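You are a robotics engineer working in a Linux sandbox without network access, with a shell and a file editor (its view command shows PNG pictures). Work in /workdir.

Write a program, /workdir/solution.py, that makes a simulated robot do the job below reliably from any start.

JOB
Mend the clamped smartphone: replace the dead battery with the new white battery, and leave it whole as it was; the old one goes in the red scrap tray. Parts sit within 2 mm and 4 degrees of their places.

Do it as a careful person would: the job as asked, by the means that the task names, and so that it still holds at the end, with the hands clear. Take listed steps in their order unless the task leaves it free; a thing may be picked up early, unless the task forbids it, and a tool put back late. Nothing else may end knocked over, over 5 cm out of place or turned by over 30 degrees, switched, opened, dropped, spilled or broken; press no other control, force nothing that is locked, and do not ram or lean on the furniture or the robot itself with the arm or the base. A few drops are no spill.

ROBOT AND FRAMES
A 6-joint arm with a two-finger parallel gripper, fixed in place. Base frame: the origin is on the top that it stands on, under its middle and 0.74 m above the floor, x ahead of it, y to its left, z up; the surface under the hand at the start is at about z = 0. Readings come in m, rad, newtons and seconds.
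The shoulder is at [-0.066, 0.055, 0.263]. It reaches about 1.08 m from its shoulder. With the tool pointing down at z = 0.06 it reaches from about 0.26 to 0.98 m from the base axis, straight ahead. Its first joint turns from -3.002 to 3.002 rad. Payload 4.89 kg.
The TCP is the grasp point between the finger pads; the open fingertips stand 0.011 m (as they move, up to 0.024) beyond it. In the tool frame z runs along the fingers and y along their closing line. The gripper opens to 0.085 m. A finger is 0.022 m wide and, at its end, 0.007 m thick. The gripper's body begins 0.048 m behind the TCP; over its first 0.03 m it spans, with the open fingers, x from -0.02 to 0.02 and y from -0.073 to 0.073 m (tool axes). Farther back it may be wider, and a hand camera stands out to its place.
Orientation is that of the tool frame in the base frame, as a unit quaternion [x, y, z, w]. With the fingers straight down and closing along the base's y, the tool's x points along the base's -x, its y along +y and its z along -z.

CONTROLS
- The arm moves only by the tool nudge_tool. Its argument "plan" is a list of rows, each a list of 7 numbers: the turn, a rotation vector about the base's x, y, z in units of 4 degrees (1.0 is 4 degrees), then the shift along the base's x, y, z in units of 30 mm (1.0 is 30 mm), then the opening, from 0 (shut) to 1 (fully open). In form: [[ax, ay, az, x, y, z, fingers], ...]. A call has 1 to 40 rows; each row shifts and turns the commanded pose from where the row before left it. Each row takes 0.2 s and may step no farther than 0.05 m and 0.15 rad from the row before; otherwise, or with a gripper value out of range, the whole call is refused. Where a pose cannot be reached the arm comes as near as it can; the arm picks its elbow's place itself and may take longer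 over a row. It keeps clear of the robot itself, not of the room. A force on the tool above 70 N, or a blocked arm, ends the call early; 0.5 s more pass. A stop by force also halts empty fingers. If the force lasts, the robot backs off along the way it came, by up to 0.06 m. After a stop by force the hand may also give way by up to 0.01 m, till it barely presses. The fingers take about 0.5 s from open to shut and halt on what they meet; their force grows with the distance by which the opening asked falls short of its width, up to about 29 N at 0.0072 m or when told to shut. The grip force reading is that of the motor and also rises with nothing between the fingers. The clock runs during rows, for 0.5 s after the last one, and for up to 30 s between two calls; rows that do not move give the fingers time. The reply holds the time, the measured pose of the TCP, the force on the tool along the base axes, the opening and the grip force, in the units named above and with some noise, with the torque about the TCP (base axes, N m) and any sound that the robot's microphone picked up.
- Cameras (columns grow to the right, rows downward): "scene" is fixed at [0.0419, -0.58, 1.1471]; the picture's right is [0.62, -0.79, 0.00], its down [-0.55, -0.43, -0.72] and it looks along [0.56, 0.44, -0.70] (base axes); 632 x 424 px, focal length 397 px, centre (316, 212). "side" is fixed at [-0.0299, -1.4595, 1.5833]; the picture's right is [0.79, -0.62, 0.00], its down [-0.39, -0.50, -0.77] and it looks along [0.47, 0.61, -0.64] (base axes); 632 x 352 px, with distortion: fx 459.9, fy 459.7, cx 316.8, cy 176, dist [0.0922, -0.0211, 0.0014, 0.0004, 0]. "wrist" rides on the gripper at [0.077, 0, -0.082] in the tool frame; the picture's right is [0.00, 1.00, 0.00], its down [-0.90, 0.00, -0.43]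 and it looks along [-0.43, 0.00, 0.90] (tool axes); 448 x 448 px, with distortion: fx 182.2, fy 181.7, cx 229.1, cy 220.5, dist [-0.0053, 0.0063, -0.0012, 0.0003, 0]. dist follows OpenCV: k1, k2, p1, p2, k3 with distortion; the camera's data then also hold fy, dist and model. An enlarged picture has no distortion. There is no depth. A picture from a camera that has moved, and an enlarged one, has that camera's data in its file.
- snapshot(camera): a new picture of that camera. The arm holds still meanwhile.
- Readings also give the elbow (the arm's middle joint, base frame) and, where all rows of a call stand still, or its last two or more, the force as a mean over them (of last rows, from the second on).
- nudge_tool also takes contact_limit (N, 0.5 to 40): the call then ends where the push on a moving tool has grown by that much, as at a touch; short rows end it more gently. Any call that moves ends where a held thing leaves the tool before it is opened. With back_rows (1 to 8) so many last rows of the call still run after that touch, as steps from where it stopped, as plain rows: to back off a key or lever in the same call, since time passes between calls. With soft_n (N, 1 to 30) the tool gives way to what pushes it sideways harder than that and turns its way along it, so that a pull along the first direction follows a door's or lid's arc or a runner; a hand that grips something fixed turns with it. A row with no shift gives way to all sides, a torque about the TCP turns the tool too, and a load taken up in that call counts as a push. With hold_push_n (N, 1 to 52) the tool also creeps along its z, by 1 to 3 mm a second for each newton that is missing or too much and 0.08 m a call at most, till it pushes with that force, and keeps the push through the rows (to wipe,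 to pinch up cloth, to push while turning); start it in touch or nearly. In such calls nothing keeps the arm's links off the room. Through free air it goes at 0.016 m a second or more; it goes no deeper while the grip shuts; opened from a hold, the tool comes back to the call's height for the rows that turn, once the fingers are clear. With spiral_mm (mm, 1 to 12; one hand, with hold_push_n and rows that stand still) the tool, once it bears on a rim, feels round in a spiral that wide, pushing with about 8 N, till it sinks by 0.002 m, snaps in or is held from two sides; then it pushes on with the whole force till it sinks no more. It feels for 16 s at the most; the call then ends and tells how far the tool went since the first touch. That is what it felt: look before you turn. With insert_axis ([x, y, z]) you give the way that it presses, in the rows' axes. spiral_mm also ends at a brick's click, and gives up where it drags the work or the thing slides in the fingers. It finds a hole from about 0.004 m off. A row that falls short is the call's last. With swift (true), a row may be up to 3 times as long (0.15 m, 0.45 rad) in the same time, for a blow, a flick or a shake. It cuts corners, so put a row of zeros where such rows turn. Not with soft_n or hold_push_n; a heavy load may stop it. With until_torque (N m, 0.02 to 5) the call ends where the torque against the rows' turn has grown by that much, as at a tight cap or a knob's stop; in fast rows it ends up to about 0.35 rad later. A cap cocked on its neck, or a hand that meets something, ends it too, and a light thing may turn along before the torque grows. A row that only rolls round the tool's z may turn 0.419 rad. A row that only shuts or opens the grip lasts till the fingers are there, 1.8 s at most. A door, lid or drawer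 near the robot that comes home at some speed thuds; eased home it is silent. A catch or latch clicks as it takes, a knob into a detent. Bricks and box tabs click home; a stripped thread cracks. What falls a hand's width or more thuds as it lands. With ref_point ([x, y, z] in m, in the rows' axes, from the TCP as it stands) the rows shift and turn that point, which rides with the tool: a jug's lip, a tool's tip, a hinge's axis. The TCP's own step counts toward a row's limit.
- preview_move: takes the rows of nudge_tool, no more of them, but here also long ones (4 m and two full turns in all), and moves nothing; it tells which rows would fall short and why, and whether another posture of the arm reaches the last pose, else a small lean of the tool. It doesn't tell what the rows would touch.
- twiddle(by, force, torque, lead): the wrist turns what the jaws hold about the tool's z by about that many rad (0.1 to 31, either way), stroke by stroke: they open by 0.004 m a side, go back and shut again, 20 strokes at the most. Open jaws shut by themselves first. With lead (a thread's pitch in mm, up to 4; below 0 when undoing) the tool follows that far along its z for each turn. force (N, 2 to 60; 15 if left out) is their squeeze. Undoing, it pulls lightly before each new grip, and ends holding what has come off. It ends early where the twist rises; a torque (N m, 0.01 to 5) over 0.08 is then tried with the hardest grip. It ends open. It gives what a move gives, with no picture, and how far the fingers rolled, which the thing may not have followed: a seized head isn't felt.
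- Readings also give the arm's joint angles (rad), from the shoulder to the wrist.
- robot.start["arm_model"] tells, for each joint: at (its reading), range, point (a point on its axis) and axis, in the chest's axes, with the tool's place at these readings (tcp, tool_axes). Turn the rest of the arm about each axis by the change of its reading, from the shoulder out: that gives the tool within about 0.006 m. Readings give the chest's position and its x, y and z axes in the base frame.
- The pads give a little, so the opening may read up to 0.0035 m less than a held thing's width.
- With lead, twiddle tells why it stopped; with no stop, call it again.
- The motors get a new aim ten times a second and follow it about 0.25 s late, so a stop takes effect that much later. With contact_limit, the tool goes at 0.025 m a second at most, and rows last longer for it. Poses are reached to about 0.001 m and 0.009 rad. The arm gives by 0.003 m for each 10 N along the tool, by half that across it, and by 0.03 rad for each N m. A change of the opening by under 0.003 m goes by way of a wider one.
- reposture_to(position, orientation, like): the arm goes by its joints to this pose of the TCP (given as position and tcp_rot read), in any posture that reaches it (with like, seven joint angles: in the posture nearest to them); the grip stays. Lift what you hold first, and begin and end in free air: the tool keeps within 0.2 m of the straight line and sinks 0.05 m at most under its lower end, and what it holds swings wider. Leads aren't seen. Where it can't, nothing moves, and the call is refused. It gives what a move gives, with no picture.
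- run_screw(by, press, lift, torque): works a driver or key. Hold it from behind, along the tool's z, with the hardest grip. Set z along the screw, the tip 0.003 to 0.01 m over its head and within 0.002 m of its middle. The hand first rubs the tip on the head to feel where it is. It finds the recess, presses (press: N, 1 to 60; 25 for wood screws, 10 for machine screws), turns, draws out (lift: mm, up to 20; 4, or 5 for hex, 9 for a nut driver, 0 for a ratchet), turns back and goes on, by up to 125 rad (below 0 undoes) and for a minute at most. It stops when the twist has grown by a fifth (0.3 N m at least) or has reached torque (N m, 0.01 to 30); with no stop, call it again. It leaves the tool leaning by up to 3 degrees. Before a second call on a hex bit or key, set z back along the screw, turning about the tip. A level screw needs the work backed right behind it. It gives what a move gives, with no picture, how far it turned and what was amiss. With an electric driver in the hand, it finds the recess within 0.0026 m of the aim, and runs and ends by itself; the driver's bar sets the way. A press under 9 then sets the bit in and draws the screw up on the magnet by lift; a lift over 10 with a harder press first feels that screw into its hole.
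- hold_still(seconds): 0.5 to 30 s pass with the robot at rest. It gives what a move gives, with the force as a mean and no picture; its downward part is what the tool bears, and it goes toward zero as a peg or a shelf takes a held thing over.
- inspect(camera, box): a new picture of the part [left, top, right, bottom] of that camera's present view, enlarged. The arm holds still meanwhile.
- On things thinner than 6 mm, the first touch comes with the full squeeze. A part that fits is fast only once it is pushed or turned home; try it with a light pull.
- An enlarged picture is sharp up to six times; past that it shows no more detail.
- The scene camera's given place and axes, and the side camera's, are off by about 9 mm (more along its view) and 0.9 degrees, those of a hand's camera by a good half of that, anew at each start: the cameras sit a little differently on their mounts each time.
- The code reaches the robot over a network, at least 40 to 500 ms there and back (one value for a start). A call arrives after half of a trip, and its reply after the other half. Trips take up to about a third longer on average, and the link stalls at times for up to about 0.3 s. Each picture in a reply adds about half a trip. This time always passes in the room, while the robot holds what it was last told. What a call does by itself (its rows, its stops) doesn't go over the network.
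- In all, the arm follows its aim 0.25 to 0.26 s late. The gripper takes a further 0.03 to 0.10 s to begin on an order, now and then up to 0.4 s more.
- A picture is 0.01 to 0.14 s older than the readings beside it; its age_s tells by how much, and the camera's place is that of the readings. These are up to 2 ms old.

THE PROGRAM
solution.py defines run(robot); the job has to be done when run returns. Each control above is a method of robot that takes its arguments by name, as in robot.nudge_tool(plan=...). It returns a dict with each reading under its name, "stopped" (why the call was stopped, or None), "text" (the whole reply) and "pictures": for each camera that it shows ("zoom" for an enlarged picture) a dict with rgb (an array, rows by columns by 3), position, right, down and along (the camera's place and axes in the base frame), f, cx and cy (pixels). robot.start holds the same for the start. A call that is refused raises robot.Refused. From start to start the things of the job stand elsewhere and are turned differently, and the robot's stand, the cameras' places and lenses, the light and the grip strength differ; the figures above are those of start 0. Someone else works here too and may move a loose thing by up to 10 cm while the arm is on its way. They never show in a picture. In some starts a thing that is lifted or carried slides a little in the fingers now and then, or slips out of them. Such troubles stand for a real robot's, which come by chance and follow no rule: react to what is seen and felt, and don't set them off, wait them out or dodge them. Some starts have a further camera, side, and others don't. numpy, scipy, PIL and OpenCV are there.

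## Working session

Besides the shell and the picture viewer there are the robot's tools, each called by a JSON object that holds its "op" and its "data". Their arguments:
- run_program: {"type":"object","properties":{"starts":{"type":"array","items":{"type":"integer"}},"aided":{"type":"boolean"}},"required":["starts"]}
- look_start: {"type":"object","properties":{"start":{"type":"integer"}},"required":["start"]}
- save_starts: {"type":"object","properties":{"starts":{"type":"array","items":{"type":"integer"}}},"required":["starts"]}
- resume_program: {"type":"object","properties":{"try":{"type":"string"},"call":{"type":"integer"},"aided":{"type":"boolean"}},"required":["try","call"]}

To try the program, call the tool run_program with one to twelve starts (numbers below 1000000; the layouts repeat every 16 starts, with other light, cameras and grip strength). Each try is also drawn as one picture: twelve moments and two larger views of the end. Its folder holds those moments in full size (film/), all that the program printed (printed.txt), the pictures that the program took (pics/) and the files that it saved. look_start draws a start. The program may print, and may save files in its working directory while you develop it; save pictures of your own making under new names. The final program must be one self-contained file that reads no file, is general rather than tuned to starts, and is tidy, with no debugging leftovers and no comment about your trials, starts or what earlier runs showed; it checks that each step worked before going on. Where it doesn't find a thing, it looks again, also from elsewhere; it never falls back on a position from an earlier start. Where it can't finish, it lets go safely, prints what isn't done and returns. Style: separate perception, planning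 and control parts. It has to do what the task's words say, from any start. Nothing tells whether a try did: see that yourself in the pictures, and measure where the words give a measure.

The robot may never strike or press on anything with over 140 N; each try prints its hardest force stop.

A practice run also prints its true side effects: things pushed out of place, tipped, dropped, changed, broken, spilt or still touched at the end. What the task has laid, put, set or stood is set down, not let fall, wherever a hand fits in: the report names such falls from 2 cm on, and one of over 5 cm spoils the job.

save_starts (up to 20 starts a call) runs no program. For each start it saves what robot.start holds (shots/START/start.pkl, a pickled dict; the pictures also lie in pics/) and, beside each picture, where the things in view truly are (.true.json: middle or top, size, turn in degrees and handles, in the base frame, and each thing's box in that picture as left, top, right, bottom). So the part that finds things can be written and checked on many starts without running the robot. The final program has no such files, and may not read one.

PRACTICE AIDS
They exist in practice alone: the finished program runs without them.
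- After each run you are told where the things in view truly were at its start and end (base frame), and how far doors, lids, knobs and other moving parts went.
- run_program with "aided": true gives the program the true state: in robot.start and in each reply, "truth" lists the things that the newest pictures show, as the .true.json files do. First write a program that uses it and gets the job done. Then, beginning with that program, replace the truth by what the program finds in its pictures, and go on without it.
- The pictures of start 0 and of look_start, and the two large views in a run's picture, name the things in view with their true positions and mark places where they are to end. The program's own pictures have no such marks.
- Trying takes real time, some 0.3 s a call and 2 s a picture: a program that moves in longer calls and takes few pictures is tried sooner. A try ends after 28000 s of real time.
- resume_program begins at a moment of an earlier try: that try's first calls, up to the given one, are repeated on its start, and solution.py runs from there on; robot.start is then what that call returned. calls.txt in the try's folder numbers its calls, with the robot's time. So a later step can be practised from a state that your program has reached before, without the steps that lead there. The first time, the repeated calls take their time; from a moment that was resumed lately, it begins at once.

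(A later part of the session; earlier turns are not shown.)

```bash
cd /workdir; cat dev/src/f_job.py; cat dev/st.sh dev/tr.sh
```

```text
# ---------------------------------------------------------------------------------------------------------------
# Skills: finding and handling the parts
# ---------------------------------------------------------------------------------------------------------------

RESTING_HEIGHTS = (4 * MM, 17 * MM, 30 * MM, 40 * MM)
PIVOTS = np.array([0, 22, -22, 44, -44]) * DEG


class Finder:
    """Takes the hand camera about to find the phone and the parts, and remembers where each was last."""

    def __init__(self, arm):
        self.arm, self.camera = arm, HandCamera(arm)
        self.bench = None
        self.places = {}

    def spot_phone(self):
        """The phone's rough pose if any camera, the hand's first, shows it from where the arm is now."""
        for name in sorted(self.arm.robot.start["pictures"], key=lambda camera: camera != "wrist"):
            whole = View(self.arm.picture(name))
            for spot in green_spots(whole)[:5]:
                view = View(self.arm.enlarged(name, whole, whole.project(square(spot, 0.13))))
                found = search(view, COVER.drawing, [pose(spot)], 0.06, LEVEL)
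                all_shown = view.shows(corners(COVER, found.pose)).all()
                if found.quality > LIKELY and all_shown and abs(found.pose[2, 3] - PHONE_TOP) < 0.05:
                    return flat_pose(view.point_at(view.project(found.pose[:3, 3]), PHONE_TOP), yaw_of(found.pose))
        return None

    def find_phone(self):
        phone = self.spot_phone()
        for lookout in lookouts(self.arm.tool):
            if phone is None and self.arm.reaches(lookout):
                self.arm.go(lookout, contact_limit=GUARD_FORCE)
                phone = self.spot_phone()
        if phone is None:
            raise Unfinished("the phone was not found")
        return phone

    def approach(self, rough):
        """Go to a rough plan of the bench, and tell the phone's pose as the hand camera shows it there."""
        if not all(map(self.look_from, rough.way_in(self.arm.tool))):
            raise Retry("there is no way to it")
        for viewpoint in (rough.overview(), rough.overview(0.04, -0.02)):
            self.look_from(viewpoint)
            view = self.camera.view(corners(COVER, rough.phone, 0.09))
            found = search(view, COVER.drawing, [rough.phone], 0.1, LEVEL)
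            if found.quality > LIKELY:
                return at_height(found.pose, PHONE_TOP)
        raise Retry("the hand camera does not show it")

    def settle_in(self):
        """Go to the phone, and measure its pose and the hand camera's."""
        self.bench = Bench(self.approach(Bench(self.find_phone())))
        sightings = []
        for target in self.bench.calibration_poses():
            expected = sightings[-1].pose if sightings else self.bench.phone
            if self.arm.cross(target) and (sighting := self.sight(COVER, expected)):
                sightings.append(sighting)
        if len(sightings) < 5:
            raise Retry("the hand camera shows the phone too poorly")
        mount, phone, misfit = calibrate(sightings, self.camera.mount)
        if misfit > 0.3:
            raise Retry("the views of the phone do not agree")
        self.camera.mount, self.bench = mount, Bench(phone)
        self.places = {part: self.bench.seat(part) for part in (COVER, PLATE, DEAD_BATTERY)}

    def sight(self, part, frame):
        """A sighting of a part near a pose, or None. Glare may hide edges, so less will do right at that pose."""
        view = self.camera.view(corners(part, frame, 12 * MM))
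        sighting = fit(view, part.drawing, frame, part.freedom)
        if sighting.quality < CLEAN:
            planes = [frame] if part is TRAY else [raised(frame, rise) for rise in (-8 * MM, 0, 8 * MM)]
            sighting = best_of([sighting, fit(view, part.drawing, frame, part.freedom, REACHES[3:]),
                                search(view, part.drawing, planes, 20 * MM, part.freedom)])
        distance, angle = gap(sighting.pose, frame)
        if sighting.quality < (LIKELY if distance < 4 * MM and angle < 4 * DEG else SURE):
            return None
        self.places[part] = sighting.pose
        return sighting

    def look_from(self, viewpoint):
        """Go to a viewpoint or, if that is too near the robot, to one farther out."""
        return any(self.arm.travel(outward(viewpoint, push)) for push in (0, 0.03, 0.06, 0.12))

    def look_closely(self, part, frame):
        self.look_from(self.bench.vantage(frame[:3, 3], TRAVEL_HEIGHT + max(part.size[1] - 0.12, 0)))
        return self.sight(part, frame)

    def searches(self, part):
        """Where to look for a part: the tool's pose, the planes to search, and how far."""
        heights = (TRAY.size[2],) if part is TRAY else RESTING_HEIGHTS
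        if part in self.places:
            last = self.places[part][:3, 3]
            yield self.bench.vantage(last, 0.15), level_planes(last, heights), 0.14
            if part is not TRAY:
                yield self.bench.vantage(last, 0.12), leaning_planes(last), 0.07
        for x, y in ((0.10, -0.06), (0.25, 0.0), (0.0, 0.0), (0.2, -0.15), (0.38, 0.0)):
            yield self.bench.overview(x, y), level_planes(apply(self.bench.frame, (x + 0.05, y, 0)), heights), 0.25

    def locate(self, part):
        """A part's pose as a close look shows it now."""
        if part in self.places and self.look_closely(part, self.places[part]):
            return self.places[part]
        for vantage, planes, radius in self.searches(part):
            self.look_from(vantage)
            view = self.camera.view(square(planes[0][:3, 3], radius))
            found = search(view, part.drawing, planes, radius, part.freedom)
            if found.quality > LIKELY and self.look_closely(part, found.pose):
                return self.places[part]
        raise Unfinished(f"the {part.name} was not found")

    def free_spots(self, part):
        """Up to three places on the bench where the hand can lay a part down."""
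        for x, y in ((0.10, -0.06), (0.28, 0.06), (0.42, 0.0)):
            self.look_from(self.bench.overview(x, y))
            spots = (spot for spot in self.bench.parking_spots(part, self.camera.view())
                     if self.arm.reaches(*around(gripping(part.grips[0], spot, 0), SPARE_REACH)))
            if chosen := list(islice(spots, 3)):
                return chosen
        return []


class Handler:
    """Picks a part up and brings it somewhere."""

    def __init__(self, arm, finder):
        self.arm, self.finder = arm, finder
        self.hold, self.spots, self.misses = None, [], 0

    def least_lean(self, poses_at):
        """The least lean of the hand with which it has room to spare at all the poses that poses_at(lean) gives."""
        for lean in LEANS:
            tight = [outward(raised(target, -3 * MM), -7 * MM) for target in poses_at(lean)]
            if all(self.arm.reaches(outward(at_height(target, TRAVEL_HEIGHT), 0.04), target) for target in tight):
                return lean
        return LEANS[-1]

    def pick(self, part):
        """Grip a part and lift it, having first found room to lay it down."""
        arm, bench = self.arm, self.finder.bench
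        expected = self.finder.places[part]
        grip = bench.choose_grip(part, expected, self.misses)
        arm.asked_opening = grip.width + (10 * MM if part.size == BATTERY_SIZE else 14 * MM)
        self.spots = [*self.finder.free_spots(part), expected]
        frames = [expected, bench.seat(part)] if part in STACK and grip.turn == 0 else [expected]
        lean = self.least_lean(lambda lean: [gripping(grip, frame, lean) for frame in frames])
        stand_off = pose((0, 0, -(22 * MM if part is COVER else 14 * MM)))
        above = gripping(grip, expected, lean) @ stand_off
        self.misses += 1
        if not arm.travel(above):
            raise Retry("it lies out of reach")
        arm.go(above, stride=5 * MM, rest=3, contact_limit=GUARD_FORCE)
        sighting = self.finder.sight(part, expected)
        if sighting is None or gap(sighting.pose, expected)[0] > 10 * MM:
            raise Retry("it is no longer where it was")
        target = gripping(grip, sighting.pose, lean)
        arm.align(target @ stand_off, 0.6 * MM)
        if arm.feel(target) > 1.2 * MM:
            raise Retry("the fingers met something on the way down")
        if not arm.grasp(grip.width):
            raise Retry("the fingers did not close on it")
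        self.hold = Hold(part, grip, inv(arm.tool) @ sighting.pose)
        latched = arm.latched
        self.lift()
        self.misses = 0
        if part in STACK:
            arm.latched = min(latched, STACK.index(part))

    def is_hemmed_in(self, part):
        """Whether a part that lies low has withstood a round of grips since it was last slid."""
        return self.misses % 8 == 7 and self.finder.places[part][2, 3] < PHONE_TOP - 8 * MM

    def slide_out(self, part):
        """Slide a part toward bare bench with the fingertips on its top."""
        arm, finder, bench = self.arm, self.finder, self.finder.bench
        frame = finder.places[part]
        self.misses += 1
        finder.look_from(bench.vantage(frame[:3, 3], OVERVIEW_HEIGHT, ahead=0))
        shift = bench.way_out(part, frame, finder.camera.view())
        rear = -shift @ frame[:3, :3] * (0.25, 0.25, 0)
        point = apply(frame, part.push_point + rear)
        finder.look_from(bench.vantage(point, TRAVEL_HEIGHT, ahead=0))
        arm.feel(raised(self.hover(bench.frame, bench.local(point)), -5 * MM))
        arm.step(shift, stride=3 * MM, rest=0, hold_push_n=SLIDING_FORCE, contact_limit=2 * SLIDING_FORCE)
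        arm.back_off()

    def hover(self, frame, point):
        """Bring the shut fingers over a point in a frame. Tells the tool's pose at which they would touch it."""
        self.arm.asked_opening = 4 * MM
        touch_at = partial(fingertips_at, frame, point, self.arm.asked_opening)
        touch = touch_at(self.least_lean(lambda lean: [touch_at(lean)]))
        self.arm.go(raised(touch, 14 * MM), stride=5 * MM, rest=3, contact_limit=GUARD_FORCE)
        return touch

    def has_grip(self):
        return self.hold is not None and self.arm.opening > self.hold.grip.width - SQUEEZE / 2

    def check_hold(self):
        """Measure how the part lies in the fingers, and tell its pose."""
        for pivot in PIVOTS:
            sighting = self.finder.sight(self.hold.part, self.arm.tool @ self.hold.pivoted(pivot))
            if not self.has_grip():
                raise Retry("it slipped out of the fingers")
            if sighting:
                self.hold.pose = inv(sighting.matches.view.tool) @ sighting.pose
                return sighting.pose
        raise Retry("it cannot be seen in the fingers")

    def lift(self):
        rise = CARRY_HEIGHT - self.hold.lowest(self.arm.tool)
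        self.arm.step((0, 0, max(rise, 2 * MM)), stride=4 * MM)
        self.check_hold()

    def carry(self, frame):
        """Bring the part over a pose, low over the bench. False if there is no way."""
        arm, hold = self.arm, self.hold
        if hold.lowest(arm.tool) < CARRY_HEIGHT - 5 * MM:
            arm.move(hold.carrying(arm.tool), stride=4 * MM)
        stops = self.finder.bench.route(hold.part, arm.tool @ hold.pose, frame)
        arrivals = [arm.cross(hold.carrying(hold.tool_for(stop)), stride=0.02) for stop in stops]
        self.check_hold()
        return arrivals[-1]

    def set_down(self, frame):
        """Lower the part to a pose and let go. False, with the part lifted again, if it lands too high."""
        arm, hold = self.arm, self.hold
        arm.go(hold.tool_for(raised(frame, 28 * MM)), stride=0.01, rest=0)
        arm.feel(hold.tool_for(raised(frame, -4 * MM)))
        if hold.lowest(arm.tool) > corners(hold.part, frame)[:, 2].min() + 5 * MM:
            self.lift()
            return False
        arm.unload()
        self.release()
        return True

    def release(self):
        """Open the fingers where they are and draw them back."""
        if self.hold:
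            self.finder.places[self.hold.part] = self.arm.tool @ self.hold.pose
            opening, self.hold = self.hold.grip.width + 9 * MM, None
        else:
            opening = max(self.arm.asked_opening, min(self.arm.opening + 5 * MM, FULL_OPENING))
        self.arm.set_fingers(opening)
        self.arm.back_off()

    def park(self):
        for spot in self.spots:
            spot = spot @ flat_pose((0, 0, 0), -self.finder.bench.excess_turn(spot, self.hold.grip.turn))
            if self.carry(spot) and self.set_down(spot):
                return
        raise Retry("there is no place to lay it down")

    def scrap(self):
        finder = self.finder
        if not self.carry(finder.bench.in_tray(finder.places[TRAY])):
            raise Retry("the tray is out of reach")
        if finder.sight(TRAY, finder.places[TRAY]) is None:
            raise Retry("the tray is no longer where it was")
        if not self.set_down(finder.bench.in_tray(finder.places[TRAY])):
            raise Retry("it did not reach the tray's floor")

    def seat(self):
        """Lower the part into its seat, steering by the hand camera, and push it home."""
        arm, hold, part, bench = self.arm, self.hold, self.hold.part, self.finder.bench
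        if hold.suits_seat() and not self.carry(bench.seat(part)):
            raise Retry("its seat is out of reach")
        drift = np.zeros(3)
        for shift in SEAT_SHIFTS:
            if not hold.suits_seat():
                raise Retry("it lies badly in the fingers")
            aim = bench.seat(part) @ pose(shift - drift)
            arm.align(hold.tool_for(raised(aim, part.lead_in)), MM)
            self.check_hold()
            arm.align(hold.tool_for(raised(aim, part.lead_in)), 0.35 * MM)
            arm.feel(hold.tool_for(raised(aim, -3 * MM)))
            frame = self.check_hold()
            if bench.lies_in_seat(part, frame, 1.2 * MM, 4.4 * MM if part is NEW_BATTERY else 2 * MM):
                arm.unload()
                self.release()
                if arm.latched >= STACK.index(part):
                    self.press(part)
                return
            drift[:2] = np.clip((drift[:2] + apply(inv(aim), frame[:3, 3])[:2]) / 2, -MM, MM)
            arm.step((0, 0, aim[2, 3] + part.lead_in - frame[2, 3]), stride=3 * MM)
            self.check_hold()
        raise Retry("it does not go into its seat")

    def press(self, part):
        """Push a part that lies in its seat home with the fingertips."""
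        arm, bench = self.arm, self.finder.bench
        sighting = self.finder.sight(part, bench.seat(part))
        if sighting is None or not bench.lies_in_seat(part, sighting.pose, 2 * MM, 4 * MM):
            raise Retry("it did not sink into its seat")
        touch = self.hover(bench.seat(part), part.push_point)
        arm.push_home(raised(touch, -5 * MM), STACK.index(part) + 1)
        arm.back_off()

    def empty_hand(self):
        """Lower what the fingers still hold till it rests, and let go."""
        with suppress(Retry):
            if self.has_grip():
                self.arm.feel(raised(self.arm.tool, -self.hold.lowest(self.arm.tool) - 4 * MM))
        self.release()

    def recover(self):
        """After a failed attempt: lay down what the fingers still hold, on a free spot if that can be done."""
        with suppress(Retry):
            if self.has_grip():
                self.park()
                return
        self.empty_hand()

    def withdraw(self):
        """Leave the hand empty and clear of the work."""
        with suppress(Retry):
            if self.hold:
                self.empty_hand()
            if self.finder.places:
                self.finder.look_from(self.finder.bench.overview())


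# ---------------------------------------------------------------------------------------------------------------
# The job
# ---------------------------------------------------------------------------------------------------------------

ATTEMPTS = 32


@dataclass
class Step:
    text: str
    part: Part
    deliver: callable
    is_done: callable
    attempts: int = 0


class Repair:
    """Works through the steps. Each attempt begins with a look, so a step ends only when it is seen to be done."""

    def __init__(self, robot):
        self.arm = Arm(robot)
        self.finder = Finder(self.arm)
        self.handler = Handler(self.arm, self.finder)
        self.steps = [self.take_off(COVER), self.take_off(PLATE), self.throw_out("put"),
                      *map(self.put_in, STACK), self.throw_out("leave")]

    def take_off(self, part):
        return Step(f"take off the {part.name}", part, self.handler.park, self.is_parked)

    def throw_out(self, verb):
        return Step(f"{verb} the dead battery in the scrap tray", DEAD_BATTERY, self.handler.scrap, self.is_scrapped)

    def put_in(self, part):
        return Step(f"fit the {part.name}", part, self.handler.seat, self.is_seated)

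    def is_parked(self, part):
        frame = self.finder.locate(part)
        return self.finder.bench.is_off_phone(part, frame) and corners(part, frame)[:, 2].max() < part.size[2] + 4 * MM

    def is_scrapped(self, part):
        tray, frame = self.finder.locate(TRAY), self.finder.locate(part)
        inside = abs(apply(inv(tray), corners(part, frame))[:, :2]) < np.array(TRAY.size[:2]) / 2
        return inside.all() and corners(part, frame)[:, 2].max() < 14 * MM

    def is_seated(self, part):
        frame = self.finder.locate(part)
        return self.arm.latched > STACK.index(part) and self.finder.bench.lies_in_seat(part, frame, 1.5 * MM, 2 * MM)

    def prepare(self):
        for _ in range(3):
            try:
                return self.finder.settle_in()
            except Retry as trouble:
                print(f"Finding the phone: {trouble}.")
        raise Unfinished("the phone could not be measured")

    def attempt(self, step):
        self.arm.asked_opening = FULL_OPENING
        if step.is_done(step.part):
            print(f"Done: {self.steps.pop(0).text}.")
        elif step.deliver == self.handler.seat and self.arm.latched < STACK.index(step.part):
            print(f"A part under the {step.part.name} has come loose.")
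            self.steps[:0] = [self.take_off(step.part), self.put_in(STACK[STACK.index(step.part) - 1])]
        elif self.handler.is_hemmed_in(step.part):
            self.handler.slide_out(step.part)
        else:
            self.handler.pick(step.part)
            if self.handler.hold.grip.turn == 0:
                step.deliver()
            else:
                self.handler.park()

    def work(self):
        self.prepare()
        troubled = False
        while self.steps:
            step = self.steps[0]
            step.attempts += 1
            if step.attempts > ATTEMPTS:
                raise Unfinished(f"no attempt to {step.text} worked")
            try:
                if troubled:
                    self.handler.recover()
                    troubled = False
                self.attempt(step)
            except Retry as trouble:
                print(f"Trouble with the {step.part.name}: {trouble}.")
                troubled = True


def run(robot):
    repair = Repair(robot)
    try:
        repair.work()
    except (Unfinished, robot.Refused) as trouble:
        print(f"Stopped: {trouble}. Not done: {'; '.join(step.text for step in repair.steps)}.")
    with suppress(robot.Refused):
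        repair.handler.withdraw()
#!/bin/bash
for f in /workdir/runs/$(printf %03d $1)_start*/; do echo "== $(basename $f) $(grep -c '^Done' $f/log.txt) done: $(grep -E '^Trouble|^Stopped|^Finding|come loose|way out|passed its' $f/log.txt | sed 's/Trouble with the //; s/the fingers //; s/FORCED DROP at/DROP/; s/ battery//; s/camera cover //; s/back //; s/it slipped out of the fingers/slip/; s/ something on the way down//; s/did not close on it/noclose/; s/it is no longer where it was/moved/' | cut -c1-60 | uniq -c | sed 's/^ *1 //; s/^ *//' | tr '\n' '|')"; done 2>/dev/null
#!/bin/bash
# tr.sh RUN : troubles of each try, compact
for f in /workdir/runs/$(printf %03d $1)_start*/; do echo "== $(basename $f) $(grep -c '^Done' $f/log.txt) done"; grep -E "^Trouble|^Stopped|^Finding|come loose|grip .* -?(90|180|270) |passed its limit" $f/log.txt | sed 's/Trouble with the //' | cut -c1-110 | uniq -c; grep -E "Traceback|Error" $f/printed.txt; done
```

{"op": "run_program", "data": {"starts": [276,279,283,277,278,280,281,282,284,285], "aided": true}}

```text
start 276: the program ran to its end; ended at 646 s after 531 calls; force stops 0; side effects: none; picture: runs/057_start276/film.png
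truly, at the start (base frame, m): white battery middle [0.468, 0.296, 0.017], turned 13.0 degrees; camera cover plate middle [0.304, 0.328, 0.032], turned 0.0 degrees; green back cover middle [0.304, 0.28, 0.036], turned 0.0 degrees; red scrap tray top [0.62, 0.227, 0.003], turned 15.0 degrees; leaflet middle [0.239, 0.519, 0.133], turned 11.0 degrees; battery rest middle [0.469, 0.29, 0.007], turned 13.0 degrees
truly, at the end (base frame, m): white battery middle [0.304, 0.275, 0.028], turned 0.0 degrees; camera cover plate middle [0.304, 0.328, 0.032], turned -1.0 degrees; green back cover middle [0.304, 0.28, 0.036], turned 0.0 degrees; dead battery middle [0.621, 0.227, 0.007], turned 15.0 degrees; red scrap tray top [0.62, 0.227, 0.003], turned 15.0 degrees; battery rest middle [0.469, 0.29, 0.007], turned 13.0 degrees; red scrap tray middle [0.62, 0.227, 0.012], turned 15.0 degrees; leaflet middle [0.239, 0.519, 0.133], turned 11.0 degrees

start 279: the program ran to its end; ended at 605 s after 431 calls; force stops 0; side effects: none; picture: runs/057_start279/film.png
truly, at the start (base frame, m): white battery middle [0.411, 0.277, 0.017], turned -14.0 degrees; camera cover plate middle [0.254, 0.328, 0.032], turned 0.0 degrees; green back cover middle [0.254, 0.28, 0.036], turned 0.0 degrees; red scrap tray top [0.56, 0.203, 0.003], turned -20.0 degrees; red scrap tray middle [0.56, 0.203, 0.012], turned -20.0 degrees; battery rest middle [0.41, 0.271, 0.007], turned -14.0 degrees
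truly, at the end (base frame, m): white battery middle [0.254, 0.275, 0.028], turned 0.0 degrees; camera cover plate middle [0.254, 0.328, 0.032], turned 0.0 degrees; green back cover middle [0.254, 0.28, 0.036], turned 0.0 degrees; dead battery middle [0.561, 0.203, 0.007], turned -20.0 degrees; red scrap tray top [0.56, 0.203, 0.003], turned -20.0 degrees; battery rest middle [0.41, 0.271, 0.007], turned -14.0 degrees; red scrap tray middle [0.56, 0.203, 0.012], turned -20.0 degrees; leaflet middle [0.313, 0.531, 0.133], turned -10.0 degrees

start 283: the program ran to its end; ended at 751 s after 549 calls; force stops 0; side effects: none; picture: runs/057_start283/film.png
truly, at the start (base frame, m): white battery middle [0.556, 0.263, 0.017], turned -7.0 degrees; camera cover plate middle [0.404, 0.278, 0.032], turned 0.0 degrees; green back cover middle [0.404, 0.23, 0.036], turned 0.0 degrees; red scrap tray top [0.723, 0.231, 0.003], turned -7.0 degrees
truly, at the end (base frame, m): white battery middle [0.404, 0.225, 0.028], turned 0.0 degrees; camera cover plate middle [0.404, 0.278, 0.032], turned 1.0 degrees; green back cover middle [0.404, 0.23, 0.036], turned 0.0 degrees; dead battery middle [0.723, 0.23, 0.007], turned -8.0 degrees; red scrap tray top [0.723, 0.231, 0.003], turned -7.0 degrees; battery rest middle [0.556, 0.257, 0.007], turned -7.0 degrees; red scrap tray middle [0.723, 0.231, 0.012], turned -7.0 degrees; leaflet middle [0.459, 0.497, 0.133], turned -4.0 degrees

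start 277: the program ran to its end; ended at 904 s after 698 calls; force stops 0; side effects: none; picture: runs/057_start277/film.png
truly, at the start (base frame, m): white battery middle [0.198, -0.42, 0.017], turned -75.0 degrees; camera cover plate middle [0.228, -0.254, 0.032], turned -90.0 degrees; green back cover middle [0.18, -0.254, 0.036], turned -90.0 degrees; red scrap tray top [0.184, -0.56, 0.003], turned -88.0 degrees; battery rest middle [0.192, -0.422, 0.007], turned -75.0 degrees; red scrap tray middle [0.184, -0.56, 0.012], turned -88.0 degrees; leaflet middle [0.417, -0.296, 0.133], turned -95.0 degrees
truly, at the end (base frame, m): white battery middle [0.175, -0.254, 0.028], turned -90.0 degrees; camera cover plate middle [0.228, -0.254, 0.032], turned -91.0 degrees; green back cover middle [0.18, -0.254, 0.036], turned -90.0 degrees; dead battery middle [0.185, -0.561, 0.007], turned -88.0 degrees; red scrap tray top [0.184, -0.56, 0.003], turned -88.0 degrees; battery rest middle [0.192, -0.422, 0.007], turned -75.0 degrees; red scrap tray middle [0.184, -0.56, 0.012], turned -88.0 degrees; leaflet middle [0.417, -0.296, 0.133], turned -95.0 degrees

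start 278: the program ran to its end; ended at 391 s after 301 calls; force stops 0; side effects: none; picture: runs/057_start278/film.png
truly, at the start (base frame, m): white battery middle [0.449, 0.187, 0.017], turned 0.0 degrees; camera cover plate middle [0.303, 0.228, 0.032], turned 0.0 degrees; green back cover middle [0.303, 0.18, 0.036], turned 0.0 degrees; red scrap tray top [0.63, 0.19, 0.003], turned 12.0 degrees; battery rest middle [0.449, 0.18, 0.007], turned 0.0 degrees; red scrap tray middle [0.63, 0.19, 0.012], turned 12.0 degrees; leaflet middle [0.24, 0.416, 0.133], turned 7.0 degrees
truly, at the end (base frame, m): white battery middle [0.398, 0.195, 0.011], turned 171.0 degrees; camera cover plate middle [0.587, 0.031, 0.004], turned 0.0 degrees; green back cover middle [0.459, 0.033, 0.011], turned 0.0 degrees; dead battery middle [0.391, 0.192, 0.005], turned -10.0 degrees; red scrap tray top [0.63, 0.19, 0.003], turned 12.0 degrees; battery rest middle [0.45, 0.181, 0.007], turned 0.0 degrees; red scrap tray middle [0.63, 0.19, 0.012], turned 12.0 degrees; leaflet middle [0.24, 0.416, 0.133], turned 7.0 degrees
Stopped: the dead battery was not found. Not done: put the dead battery in the scrap tray; fit the new battery; fit the camera cover plate; fit the back cover; leave the dead battery in the scrap tray.

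start 280: the program ran to its end; ended at 586 s after 496 calls; force stops 0; side effects: none; picture: runs/057_start280/film.png
truly, at the start (base frame, m): white battery middle [0.278, -0.358, 0.017], turned -64.0 degrees; camera cover plate middle [0.328, -0.204, 0.032], turned -90.0 degrees; green back cover middle [0.28, -0.204, 0.036], turned -90.0 degrees; red scrap tray top [0.239, -0.523, 0.003], turned -79.0 degrees; leaflet middle [0.486, -0.295, 0.133], turned -93.0 degrees; battery rest middle [0.272, -0.361, 0.007], turned -64.0 degrees; steel tweezers middle [0.555, -0.624, 0.002], turned -70.0 degrees
truly, at the end (base frame, m): white battery middle [0.275, -0.204, 0.028], turned -90.0 degrees; camera cover plate middle [0.328, -0.204, 0.032], turned -90.0 degrees; green back cover middle [0.28, -0.204, 0.036], turned -90.0 degrees; dead battery middle [0.239, -0.523, 0.007], turned -80.0 degrees; red scrap tray top [0.239, -0.523, 0.003], turned -79.0 degrees; battery rest middle [0.272, -0.361, 0.007], turned -64.0 degrees; leaflet middle [0.486, -0.295, 0.133], turned -93.0 degrees; red scrap tray middle [0.239, -0.523, 0.012], turned -79.0 degrees

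start 281: the program ran to its end; ended at 612 s after 468 calls; force stops 1, the hardest at 70 N; side effects: none; picture: runs/057_start281/film.png
truly, at the start (base frame, m): white battery middle [0.403, 0.305, 0.017], turned -32.0 degrees; camera cover plate middle [0.254, 0.328, 0.032], turned 0.0 degrees; green back cover middle [0.254, 0.28, 0.036], turned 0.0 degrees; red scrap tray top [0.591, 0.336, 0.003], turned -26.0 degrees; battery rest middle [0.4, 0.299, 0.007], turned -32.0 degrees; red scrap tray middle [0.591, 0.336, 0.012], turned -26.0 degrees; leaflet middle [0.181, 0.533, 0.133], turned 12.0 degrees
truly, at the end (base frame, m): white battery middle [0.254, 0.275, 0.028], turned 0.0 degrees; camera cover plate middle [0.254, 0.328, 0.032], turned 1.0 degrees; green back cover middle [0.254, 0.28, 0.036], turned 0.0 degrees; dead battery middle [0.591, 0.335, 0.007], turned -26.0 degrees; red scrap tray top [0.591, 0.336, 0.003], turned -26.0 degrees; battery rest middle [0.4, 0.3, 0.007], turned -33.0 degrees; red scrap tray middle [0.591, 0.336, 0.012], turned -26.0 degrees; leaflet middle [0.181, 0.533, 0.133], turned 12.0 degrees

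start 282: the program ran to its end; ended at 629 s after 443 calls; force stops 0; side effects: none; picture: runs/057_start282/film.png
truly, at the start (base frame, m): white battery middle [0.439, 0.265, 0.017], turned -32.0 degrees; camera cover plate middle [0.304, 0.328, 0.032], turned 0.0 degrees; green back cover middle [0.304, 0.28, 0.036], turned 0.0 degrees; red scrap tray top [0.628, 0.327, 0.003], turned -30.0 degrees; leaflet middle [0.264, 0.508, 0.133], turned 10.0 degrees; amber tape roll middle [-0.116, 0.575, 0.01], turned 0.0 degrees
truly, at the end (base frame, m): white battery middle [0.304, 0.275, 0.028], turned 0.0 degrees; camera cover plate middle [0.304, 0.328, 0.032], turned 1.0 degrees; green back cover middle [0.304, 0.28, 0.036], turned 0.0 degrees; dead battery middle [0.63, 0.328, 0.007], turned -30.0 degrees; red scrap tray top [0.628, 0.327, 0.003], turned -30.0 degrees; battery rest middle [0.436, 0.259, 0.007], turned -32.0 degrees; red scrap tray middle [0.628, 0.327, 0.012], turned -30.0 degrees; leaflet middle [0.264, 0.508, 0.133], turned 10.0 degrees

start 284: the program ran to its end; ended at 238 s after 198 calls; force stops 0; side effects: none; picture: runs/057_start284/film.png
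truly, at the start (base frame, m): white battery middle [0.452, 0.252, 0.017], turned -13.0 degrees; camera cover plate middle [0.304, 0.278, 0.032], turned 0.0 degrees; green back cover middle [0.304, 0.23, 0.036], turned 0.0 degrees; red scrap tray top [0.588, 0.274, 0.003], turned -8.0 degrees; battery rest middle [0.45, 0.246, 0.007], turned -13.0 degrees; red scrap tray middle [0.588, 0.274, 0.012], turned -8.0 degrees; leaflet middle [0.331, 0.494, 0.133], turned -5.0 degrees; steel tweezers middle [0.724, 0.505, 0.002], turned 20.0 degrees
truly, at the end (base frame, m): white battery middle [0.408, 0.263, 0.011], turned 167.0 degrees; camera cover plate middle [0.548, 0.111, 0.004], turned 0.0 degrees; green back cover middle [0.419, 0.095, 0.011], turned 0.0 degrees; dead battery middle [0.396, 0.244, 0.005], turned -14.0 degrees; red scrap tray top [0.588, 0.274, 0.003], turned -8.0 degrees; battery rest middle [0.454, 0.245, 0.007], turned -12.0 degrees; red scrap tray middle [0.588, 0.274, 0.012], turned -8.0 degrees; leaflet middle [0.331, 0.494, 0.133], turned -5.0 degrees
Stopped: the dead battery was not found. Not done: put the dead battery in the scrap tray; fit the new battery; fit the camera cover plate; fit the back cover; leave the dead battery in the scrap tray.

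start 285: the program ran to its end; ended at 822 s after 661 calls; force stops 0; side effects: none; picture: runs/057_start285/film.png
truly, at the start (base frame, m): white battery middle [0.559, 0.157, 0.017], turned -22.0 degrees; camera cover plate middle [0.404, 0.228, 0.032], turned 0.0 degrees; green back cover middle [0.404, 0.18, 0.036], turned 0.0 degrees; red scrap tray top [0.705, 0.235, 0.003], turned 5.0 degrees; battery rest middle [0.557, 0.151, 0.007], turned -22.0 degrees; red scrap tray middle [0.705, 0.235, 0.012], turned 5.0 degrees
truly, at the end (base frame, m): white battery middle [0.404, 0.175, 0.028], turned 0.0 degrees; camera cover plate middle [0.404, 0.228, 0.032], turned 0.0 degrees; green back cover middle [0.404, 0.18, 0.036], turned 0.0 degrees; dead battery middle [0.705, 0.235, 0.007], turned 4.0 degrees; red scrap tray top [0.705, 0.235, 0.003], turned 5.0 degrees; battery rest middle [0.553, 0.152, 0.007], turned -23.0 degrees; red scrap tray middle [0.705, 0.235, 0.012], turned 5.0 degrees; leaflet middle [0.491, 0.453, 0.133], turned 6.0 degrees
```

```bash
cd /workdir; dev/st.sh 57; grep -n -A40 "FORCED DROP" runs/057_start278/log.txt | cut -c1-170 | head -120
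```

```text
== 057_start276 7 done: plate: DROP [ 57. -28.].|dead: DROP [126. -29.].|dead: met.|dead: slip.|new: DROP [ -3. -14.].|new: slip.|new: noclose.|
== 057_start277 7 done: plate: DROP [37. 20.].|dead: DROP [104.  -4.].|new: DROP [ 5. -9.].|2 new: slip.|cover: moved.|
== 057_start278 2 done: cover: DROP [  75. -105.].|plate: DROP [30. 18.].|dead: DROP [139.  -5.].|2 dead: noclose.|Stopped: the dead was not found. Not done: put the dead batt|
== 057_start279 7 done: dead: DROP [ 72. -27.].|new: DROP [ 15. -11.].|
== 057_start280 7 done: plate: DROP [ 93. -50.].|dead: DROP [115. -24.].|plate: moved.|cover: DROP [341.  -7.].|
== 057_start281 7 done: dead: DROP [71.  2.].|new: DROP [13. -9.].|new: slip.|new: noclose.|[366.1] [51.19  6.15 38.5 ] yaw -84.01 tilt [3.95 3.2 |plate: moved.|
== 057_start282 7 done: plate: DROP [64. -3.].|dead: DROP [199.  20.].|new: DROP [ -7. -12.].|
== 057_start283 7 done: dead: DROP [135.  -8.].|2 dead: slip.|new: DROP [66.  6.].|3 new: slip.|
== 057_start284 2 done: dead: DROP [146.  16.].|dead: slip.|Stopped: the dead was not found. Not done: put the dead batt|
== 057_start285 7 done: plate: DROP [-17. -58.].|dead: DROP [133.  15.].|dead: met.|new: DROP [ 44. -18.].|3 new: met.|2 new: noclose.|new: met.|plate: DROP [-19.   7.].|cover: DROP [ 83. -46.].|
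25:Trouble with the back cover: FORCED DROP at [  75. -105.].
26-  recover  t=58.8 call=54 cpu=3
27-    fingers 43 -> 42.8 ff 0.1 F [-0.01 -0.21  0.01] z 75.7
28-  locate back cover t=61.9 call=56 cpu=3
29-    search v14 back cover n3 r0.02: q 0.71 [ 55.06 -71.56  21.69] yaw 171.77 tilt [24.19 -3.46]
30-    sight back cover: NONE
31-    search v15 back cover n4 r0.14: q 0.98 [ 55.08 -71.67  21.27] yaw -8.24 tilt [23.7  -3.43]
32-    sight back cover: v16 q 0.93 [ 55.08 -71.65  21.62] yaw -8.22 tilt [24.01 -3.41] TRUE [0.36, 0.108, 0.025] -8.0 tilt 25
33-  pick back cover t=69.6 call=65 cpu=6
34-    grip [ 0.  -8.   3.5] -90 misses 0
35-    spots [array([ 155., -148.]), array([ 215., -148.]), array([ 271., -172.])]
36-    search v17 back cover n3 r0.02: q 0.85 [ 55.1  -71.18  21.7 ] yaw -8.14 tilt [24.15 -3.48]
37-    sight back cover: v18 q 0.85 [ 55.1  -71.18  21.7 ] yaw -8.14 tilt [24.15 -3.48] TRUE [0.36, 0.108, 0.025] -8.0 tilt 25
38-    feel short 0.2 lateral [0.65 0.19] F [0.19 0.35 0.42]
39-    fingers 29 -> 30.8 ff 7.4 F [ 0.07 -0.05  0.19] z 47.8
40-    fingers 22 -> 30.8 ff 33.0 F [-0.1  -0.08  0.27] z 47.9
41-    search v19 back cover n3 r0.02: q 0.68 [ 56.05 -71.39  63.36] yaw -8.18 tilt [24.08 -3.49]
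42-    sight back cover: v20 q 0.68 [ 56.05 -71.39  63.36] yaw -8.18 tilt [24.08 -3.49] TRUE [0.361, 0.108, 0.067] -8.0 tilt 25
43-    held [-0.64 -0.05  0.42] [  8.    -8.27 -89.69] ff 32.4
44-  park  t=98.8 call=85 cpu=8
45-    search v21 back cover n3 r0.02: q 0.70 [ 153.86 -148.21   48.5 ] yaw -0.06 tilt [0.44 0.09]
46-    sight back cover: v22 q 0.70 [ 153.86 -148.21   48.5 ] yaw -0.06 tilt [0.44 0.09] TRUE [0.457, 0.032, 0.053] 0.0 tilt 0
47-    held [-0.77 -0.09  0.43] [  8.07  -8.27 -89.72] ff 32.3
48-      [111.8] [ 150.78 -154.9    33.9 ] yaw -90.06 tilt [-10.61   0.13] F [0.7 0.2 0.1] T [-0.01, -0.03, 0.04] o 0.0308  stopped in row 31: the force on the tool chang
49-    feel short 3.8 lateral [-1.59  0.67] F [0.7 0.2 0.1]
50-    fingers 41 -> 40.7 ff 0.2 F [-0.23 -0.15  0.49] z 34.1
51-  locate back cover t=116.3 call=93 cpu=9
52-    sight back cover: v23 q 0.94 [ 155.62 -147.3     6.95] yaw -0.11 tilt [0.12 0.  ] TRUE [0.459, 0.033, 0.011] 0.0 tilt 0
53-Done: take off the back cover.
54-  locate camera cover plate t=121.8 call=97 cpu=9
55-    sight camera cover plate: v24 q 0.99 [ 0.07 48.17 30.55] yaw -0.17 tilt [-0.64 -1.06] TRUE [0.303, 0.228, 0.032] 0.0 tilt 0
56-  pick camera cover plate t=124.8 call=100 cpu=9
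57-    grip [-18.   2.   1.] 0 misses 0
58-    spots [array([ 285., -148.]), array([ 253., -200.]), array([ 337., -116.])]
59-    sight camera cover plate: v25 q 1.00 [-0.03 47.89 30.38] yaw -0.03 tilt [0.14 0.34] TRUE [0.303, 0.228, 0.032] 0.0 tilt 0
60-    feel short 0.3 lateral [-0.68 -0.13] F [0.01 0.44 0.05]
61-    fingers 13 -> 14.7 ff 7.9 F [-0.76  0.22  0.97] z 55.8
62-      [143.6] [-16.89  49.88  55.8 ] yaw 0.10 tilt [ 0.   -0.16] F [-0.45  0.29  0.42] T [-0.04, 0.0, -0.02] o 0.0147 ['pop']  
63-    fingers 6 -> 14.7 ff 31.7 F [-0.45  0.29  0.42] z 55.8
64-    sight camera cover plate: v26 q 1.00 [ 0.22 48.03 42.94] yaw 0.09 tilt [ 0.36 -0.14] TRUE [0.303, 0.228, 0.045] 0.0 tilt 0
65-    held [0.07 0.34 0.44] [ 0.01 -0.32 -0.06] ff 32.3
--
67:Trouble with the camera cover plate: FORCED DROP at [30. 18.].
68-  recover  t=147.3 call=121 cpu=9
69-    fingers 27 -> 26.7 ff 0.1 F [-0.2  -0.03 -0.14] z 68.3
70-  locate camera cover plate t=150.8 call=123 cpu=9
71-    search v27 camera cover plate n3 r0.02: q 0.48 [48.52 34.28 37.57] yaw -179.36 tilt [-4.26  4.71]
72-    sight camera cover plate: NONE
73-    search v28 camera cover plate n4 r0.14: q 0.99 [ 5.66 42.4  33.12] yaw 0.29 tilt [-3.5  3.8]
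74-    sight camera cover plate: v29 q 0.99 [ 5.29 43.04 31.72] yaw 0.69 tilt [-2.58  3.65] TRUE [0.308, 0.223, 0.034] 1.0 tilt 5
75-  pick camera cover plate t=160.7 call=133 cpu=12
76-    grip [-18.   2.   1.] 0 misses 0
77-    spots [array([ 283., -150.]), array([ 255., -206.]), array([ 335., -118.])]
78-    sight camera cover plate: v30 q 1.00 [ 5.26 42.97 31.8 ] yaw 0.69 tilt [-2.39  4.1 ] TRUE [0.308, 0.223, 0.034] 1.0 tilt 5
79-    feel short -0.2 lateral [ 0.14 -0.19] F [-0.3  -0.3   0.24]
80-    fingers 13 -> 14.9 ff 10.2 F [ 0.12 -0.03  0.44] z 56.0
81-    fingers 6 -> 14.9 ff 33.2 F [-0.17 -0.24  0.08] z 56.0
82-    sight camera cover plate: v31 q 1.00 [ 5.99 42.68 46.16] yaw 0.66 tilt [-2.3   4.03] TRUE [0.309, 0.223, 0.048] 1.0 tilt 5
83-    held [ 0.02 -0.3  -0.16] [ 0.04  0.22 -0.24] ff 32.9
84-  park  t=182.9 call=153 cpu=13
85-    sight camera cover plate: v32 q 0.98 [ 282.66 -150.58   43.69] yaw 0.14 tilt [-0.29  0.19] TRUE [0.586, 0.03, 0.046] 0.0 tilt 0
86-    held [ 0.02 -0.42  0.01] [ 0.19  0.34 -0.11] ff 32.5
87-      [195.8] [ 266.29 -147.93   26.8 ] yaw -0.22 tilt [ 0.57 -0.41] F [-0.7  0.  -0.9] T [0.04, -0.02, -0.01] o 0.0149  stopped in row 29: the force on the tool chang
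88-    feel short 4.5 lateral [-0.73 -1.11] F [-0.7  0.  -0.9]
89-    fingers 25 -> 24.8 ff 0.0 F [-0.1   0.06 -0.15] z 26.9
90-  locate camera cover plate t=200.8 call=161 cpu=13
91-    sight camera cover plate: v33 q 0.95 [ 283.74 -149.49    1.49] yaw -0.26 tilt [-0.08  0.02] TRUE [0.587, 0.031, 0.004] 0.0 tilt 0
92-Done: take off the camera cover plate.
93-  locate scrap tray t=203.6 call=165 cpu=13
94-    search v34 scrap tray n1 r0.25: q 1.00 [327.17   8.68  23.5 ] yaw -167.54 tilt [0. 0.]
95-    sight scrap tray: v35 q 1.00 [327.08   9.28  23.5 ] yaw -167.54 tilt [0. 0.] TRUE [0.63, 0.19, 0.012] 12.0 tilt 0
96-  locate dead battery t=210.4 call=171 cpu=14
97-    sight dead battery: v36 q 0.99 [ -0.11 -11.05  30.1 ] yaw 0.03 tilt [ 0.48 -0.55] 
98-  pick dead battery t=213.8 call=174 cpu=14
99-    grip [ 0.    0.15 -4.  ] 0 misses 0
100-    spots [array([491.,   1.]), array([463., -55.]), array([523.,  53.])]
101-    sight dead battery: v37 q 1.00 [ -0.03 -10.97  30.11] yaw 0.03 tilt [ 0.38 -0.37] TRUE [0.303, 0.175, 0.028] 0.0 tilt 0
102-    feel short -0.2 lateral [ 0.32 -1.07] F [ 0.31 -0.01  0.13]
103-    fingers 53 -> 55.4 ff 12.9 F [-3.17 -2.73  2.88] z 45.7
104-    fingers 46 -> 55.4 ff 33.8 F [-4.3  -1.98  2.12] z 45.8
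105-      [236.9] [  0.44 -10.24  63.4 ] yaw 0.02 tilt [-0.08  0.24] F [ 0.01  0.54 -0.32] T [-0.01, 0.02, 0.01] o 0.0554 ['pop']  
106-    sight dead battery: v38 q 1.00 [ 0.43 -9.83 47.55] yaw 0.03 tilt [-0.1  -0.16] TRUE [0.303, 0.176, 0.045] 0.0 tilt 0
107-    held [ 0.02 -0.64  0.08] [-0.35  0.07  0.03] ff 33.6
--
109:Trouble with the dead battery: FORCED DROP at [139.  -5.].
110-  recover  t=239.6 call=196 cpu=14
111-    fingers 67 -> 67.4 ff 0.1 F [-0.01 -0.04 -0.01] z 61.7
112-  locate scrap tray t=242.9 call=198 cpu=14
113-    sight scrap tray: v39 q 1.00 [327.55   9.53  23.5 ] yaw -167.55 tilt [0. 0.] TRUE [0.63, 0.19, 0.012] 12.0 tilt 0
114-  locate dead battery t=246.2 call=202 cpu=14
115-    search v40 dead battery n3 r0.02: q 0.22 [142.08   8.21  25.98] yaw 12.08 tilt [-3.13 -1.03]
116-    sight dead battery: NONE
117-    search v41 dead battery n4 r0.14: q 0.92 [94.07 -6.65 14.49] yaw -4.14 tilt [-19.67   0.07]
118-    sight dead battery: v42 q 0.97 [93.97 -6.01 14.37] yaw -3.84 tilt [-19.22  -0.38] TRUE [0.398, 0.18, 0.013] -4.0 tilt 20
119-  pick dead battery t=256.3 call=211 cpu=18
120-    grip [-3.  0. -4.] -90 misses 0
121-    spots [array([495.,  -2.]), array([459.,  46.]), array([467., -58.])]
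122-    sight dead battery: v43 q 0.98 [94.62 -6.56 14.94] yaw -3.73 tilt [-20.43  -0.54] TRUE [0.398, 0.18, 0.013] -4.0 tilt 20
123-    feel short -0.4 lateral [-0.19  0.15] F [ 0.19  0.24 -0.32]
124-    fingers 69 -> 69.5 ff 5.6 F [-1.31 -0.58  4.92] z 27.2
125-    fingers 62 -> 60.8 ff 8.5 F [-2.54 -1.03  8.32] z 30.6
126-Trouble with the dead battery: the fingers did not close on it.
127-  recover  t=287.4 call=236 cpu=18
128-    fingers 66 -> 65.5 ff 0.1 F [0.14 0.   0.21] z 31.9
129-  locate scrap tray t=291.6 call=238 cpu=18
130-    sight scrap tray: v44 q 1.00 [327.42   9.34  23.5 ] yaw -167.55 tilt [0. 0.] TRUE [0.63, 0.19, 0.012] 12.0 tilt 0
131-  locate dead battery t=297.0 call=242 cpu=18
132-    search v45 dead battery n3 r0.02: q 0.97 [91.85  3.41 14.55] yaw -6.11 tilt [-20.57   3.03]
133-    sight dead battery: v46 q 0.97 [91.85  3.41 14.55] yaw -6.11 tilt [-20.57   3.03] 
134-  pick dead battery t=299.9 call=245 cpu=19
135-    grip [10.  0. -4.] -90 misses 1
136-    spots [array([493.,   1.]), array([457.,  53.]), array([465., -55.])]
137-    sight dead battery: v47 q 0.98 [92.2   3.22 14.82] yaw -5.85 tilt [-21.57   2.53] TRUE [0.396, 0.189, 0.013] -6.0 tilt 22
138-    feel short -0.2 lateral [-0.22 -0.74] F [-0.03  0.07  0.57]
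139-    fingers 69 -> 69.3 ff 0.0 F [-0.37 -0.11  0.43] z 29.9
140-    fingers 62 -> 62.1 ff 0.1 F [-0.16  0.05 -0.03] z 30.0
141-Trouble with the dead battery: the fingers did not close on it.
142-  recover  t=331.3 call=269 cpu=19
143-    fingers 67 -> 67.2 ff 0.2 F [-0.05 -0.12 -0.01] z 29.9
144-  locate scrap tray t=334.3 call=271 cpu=19
```

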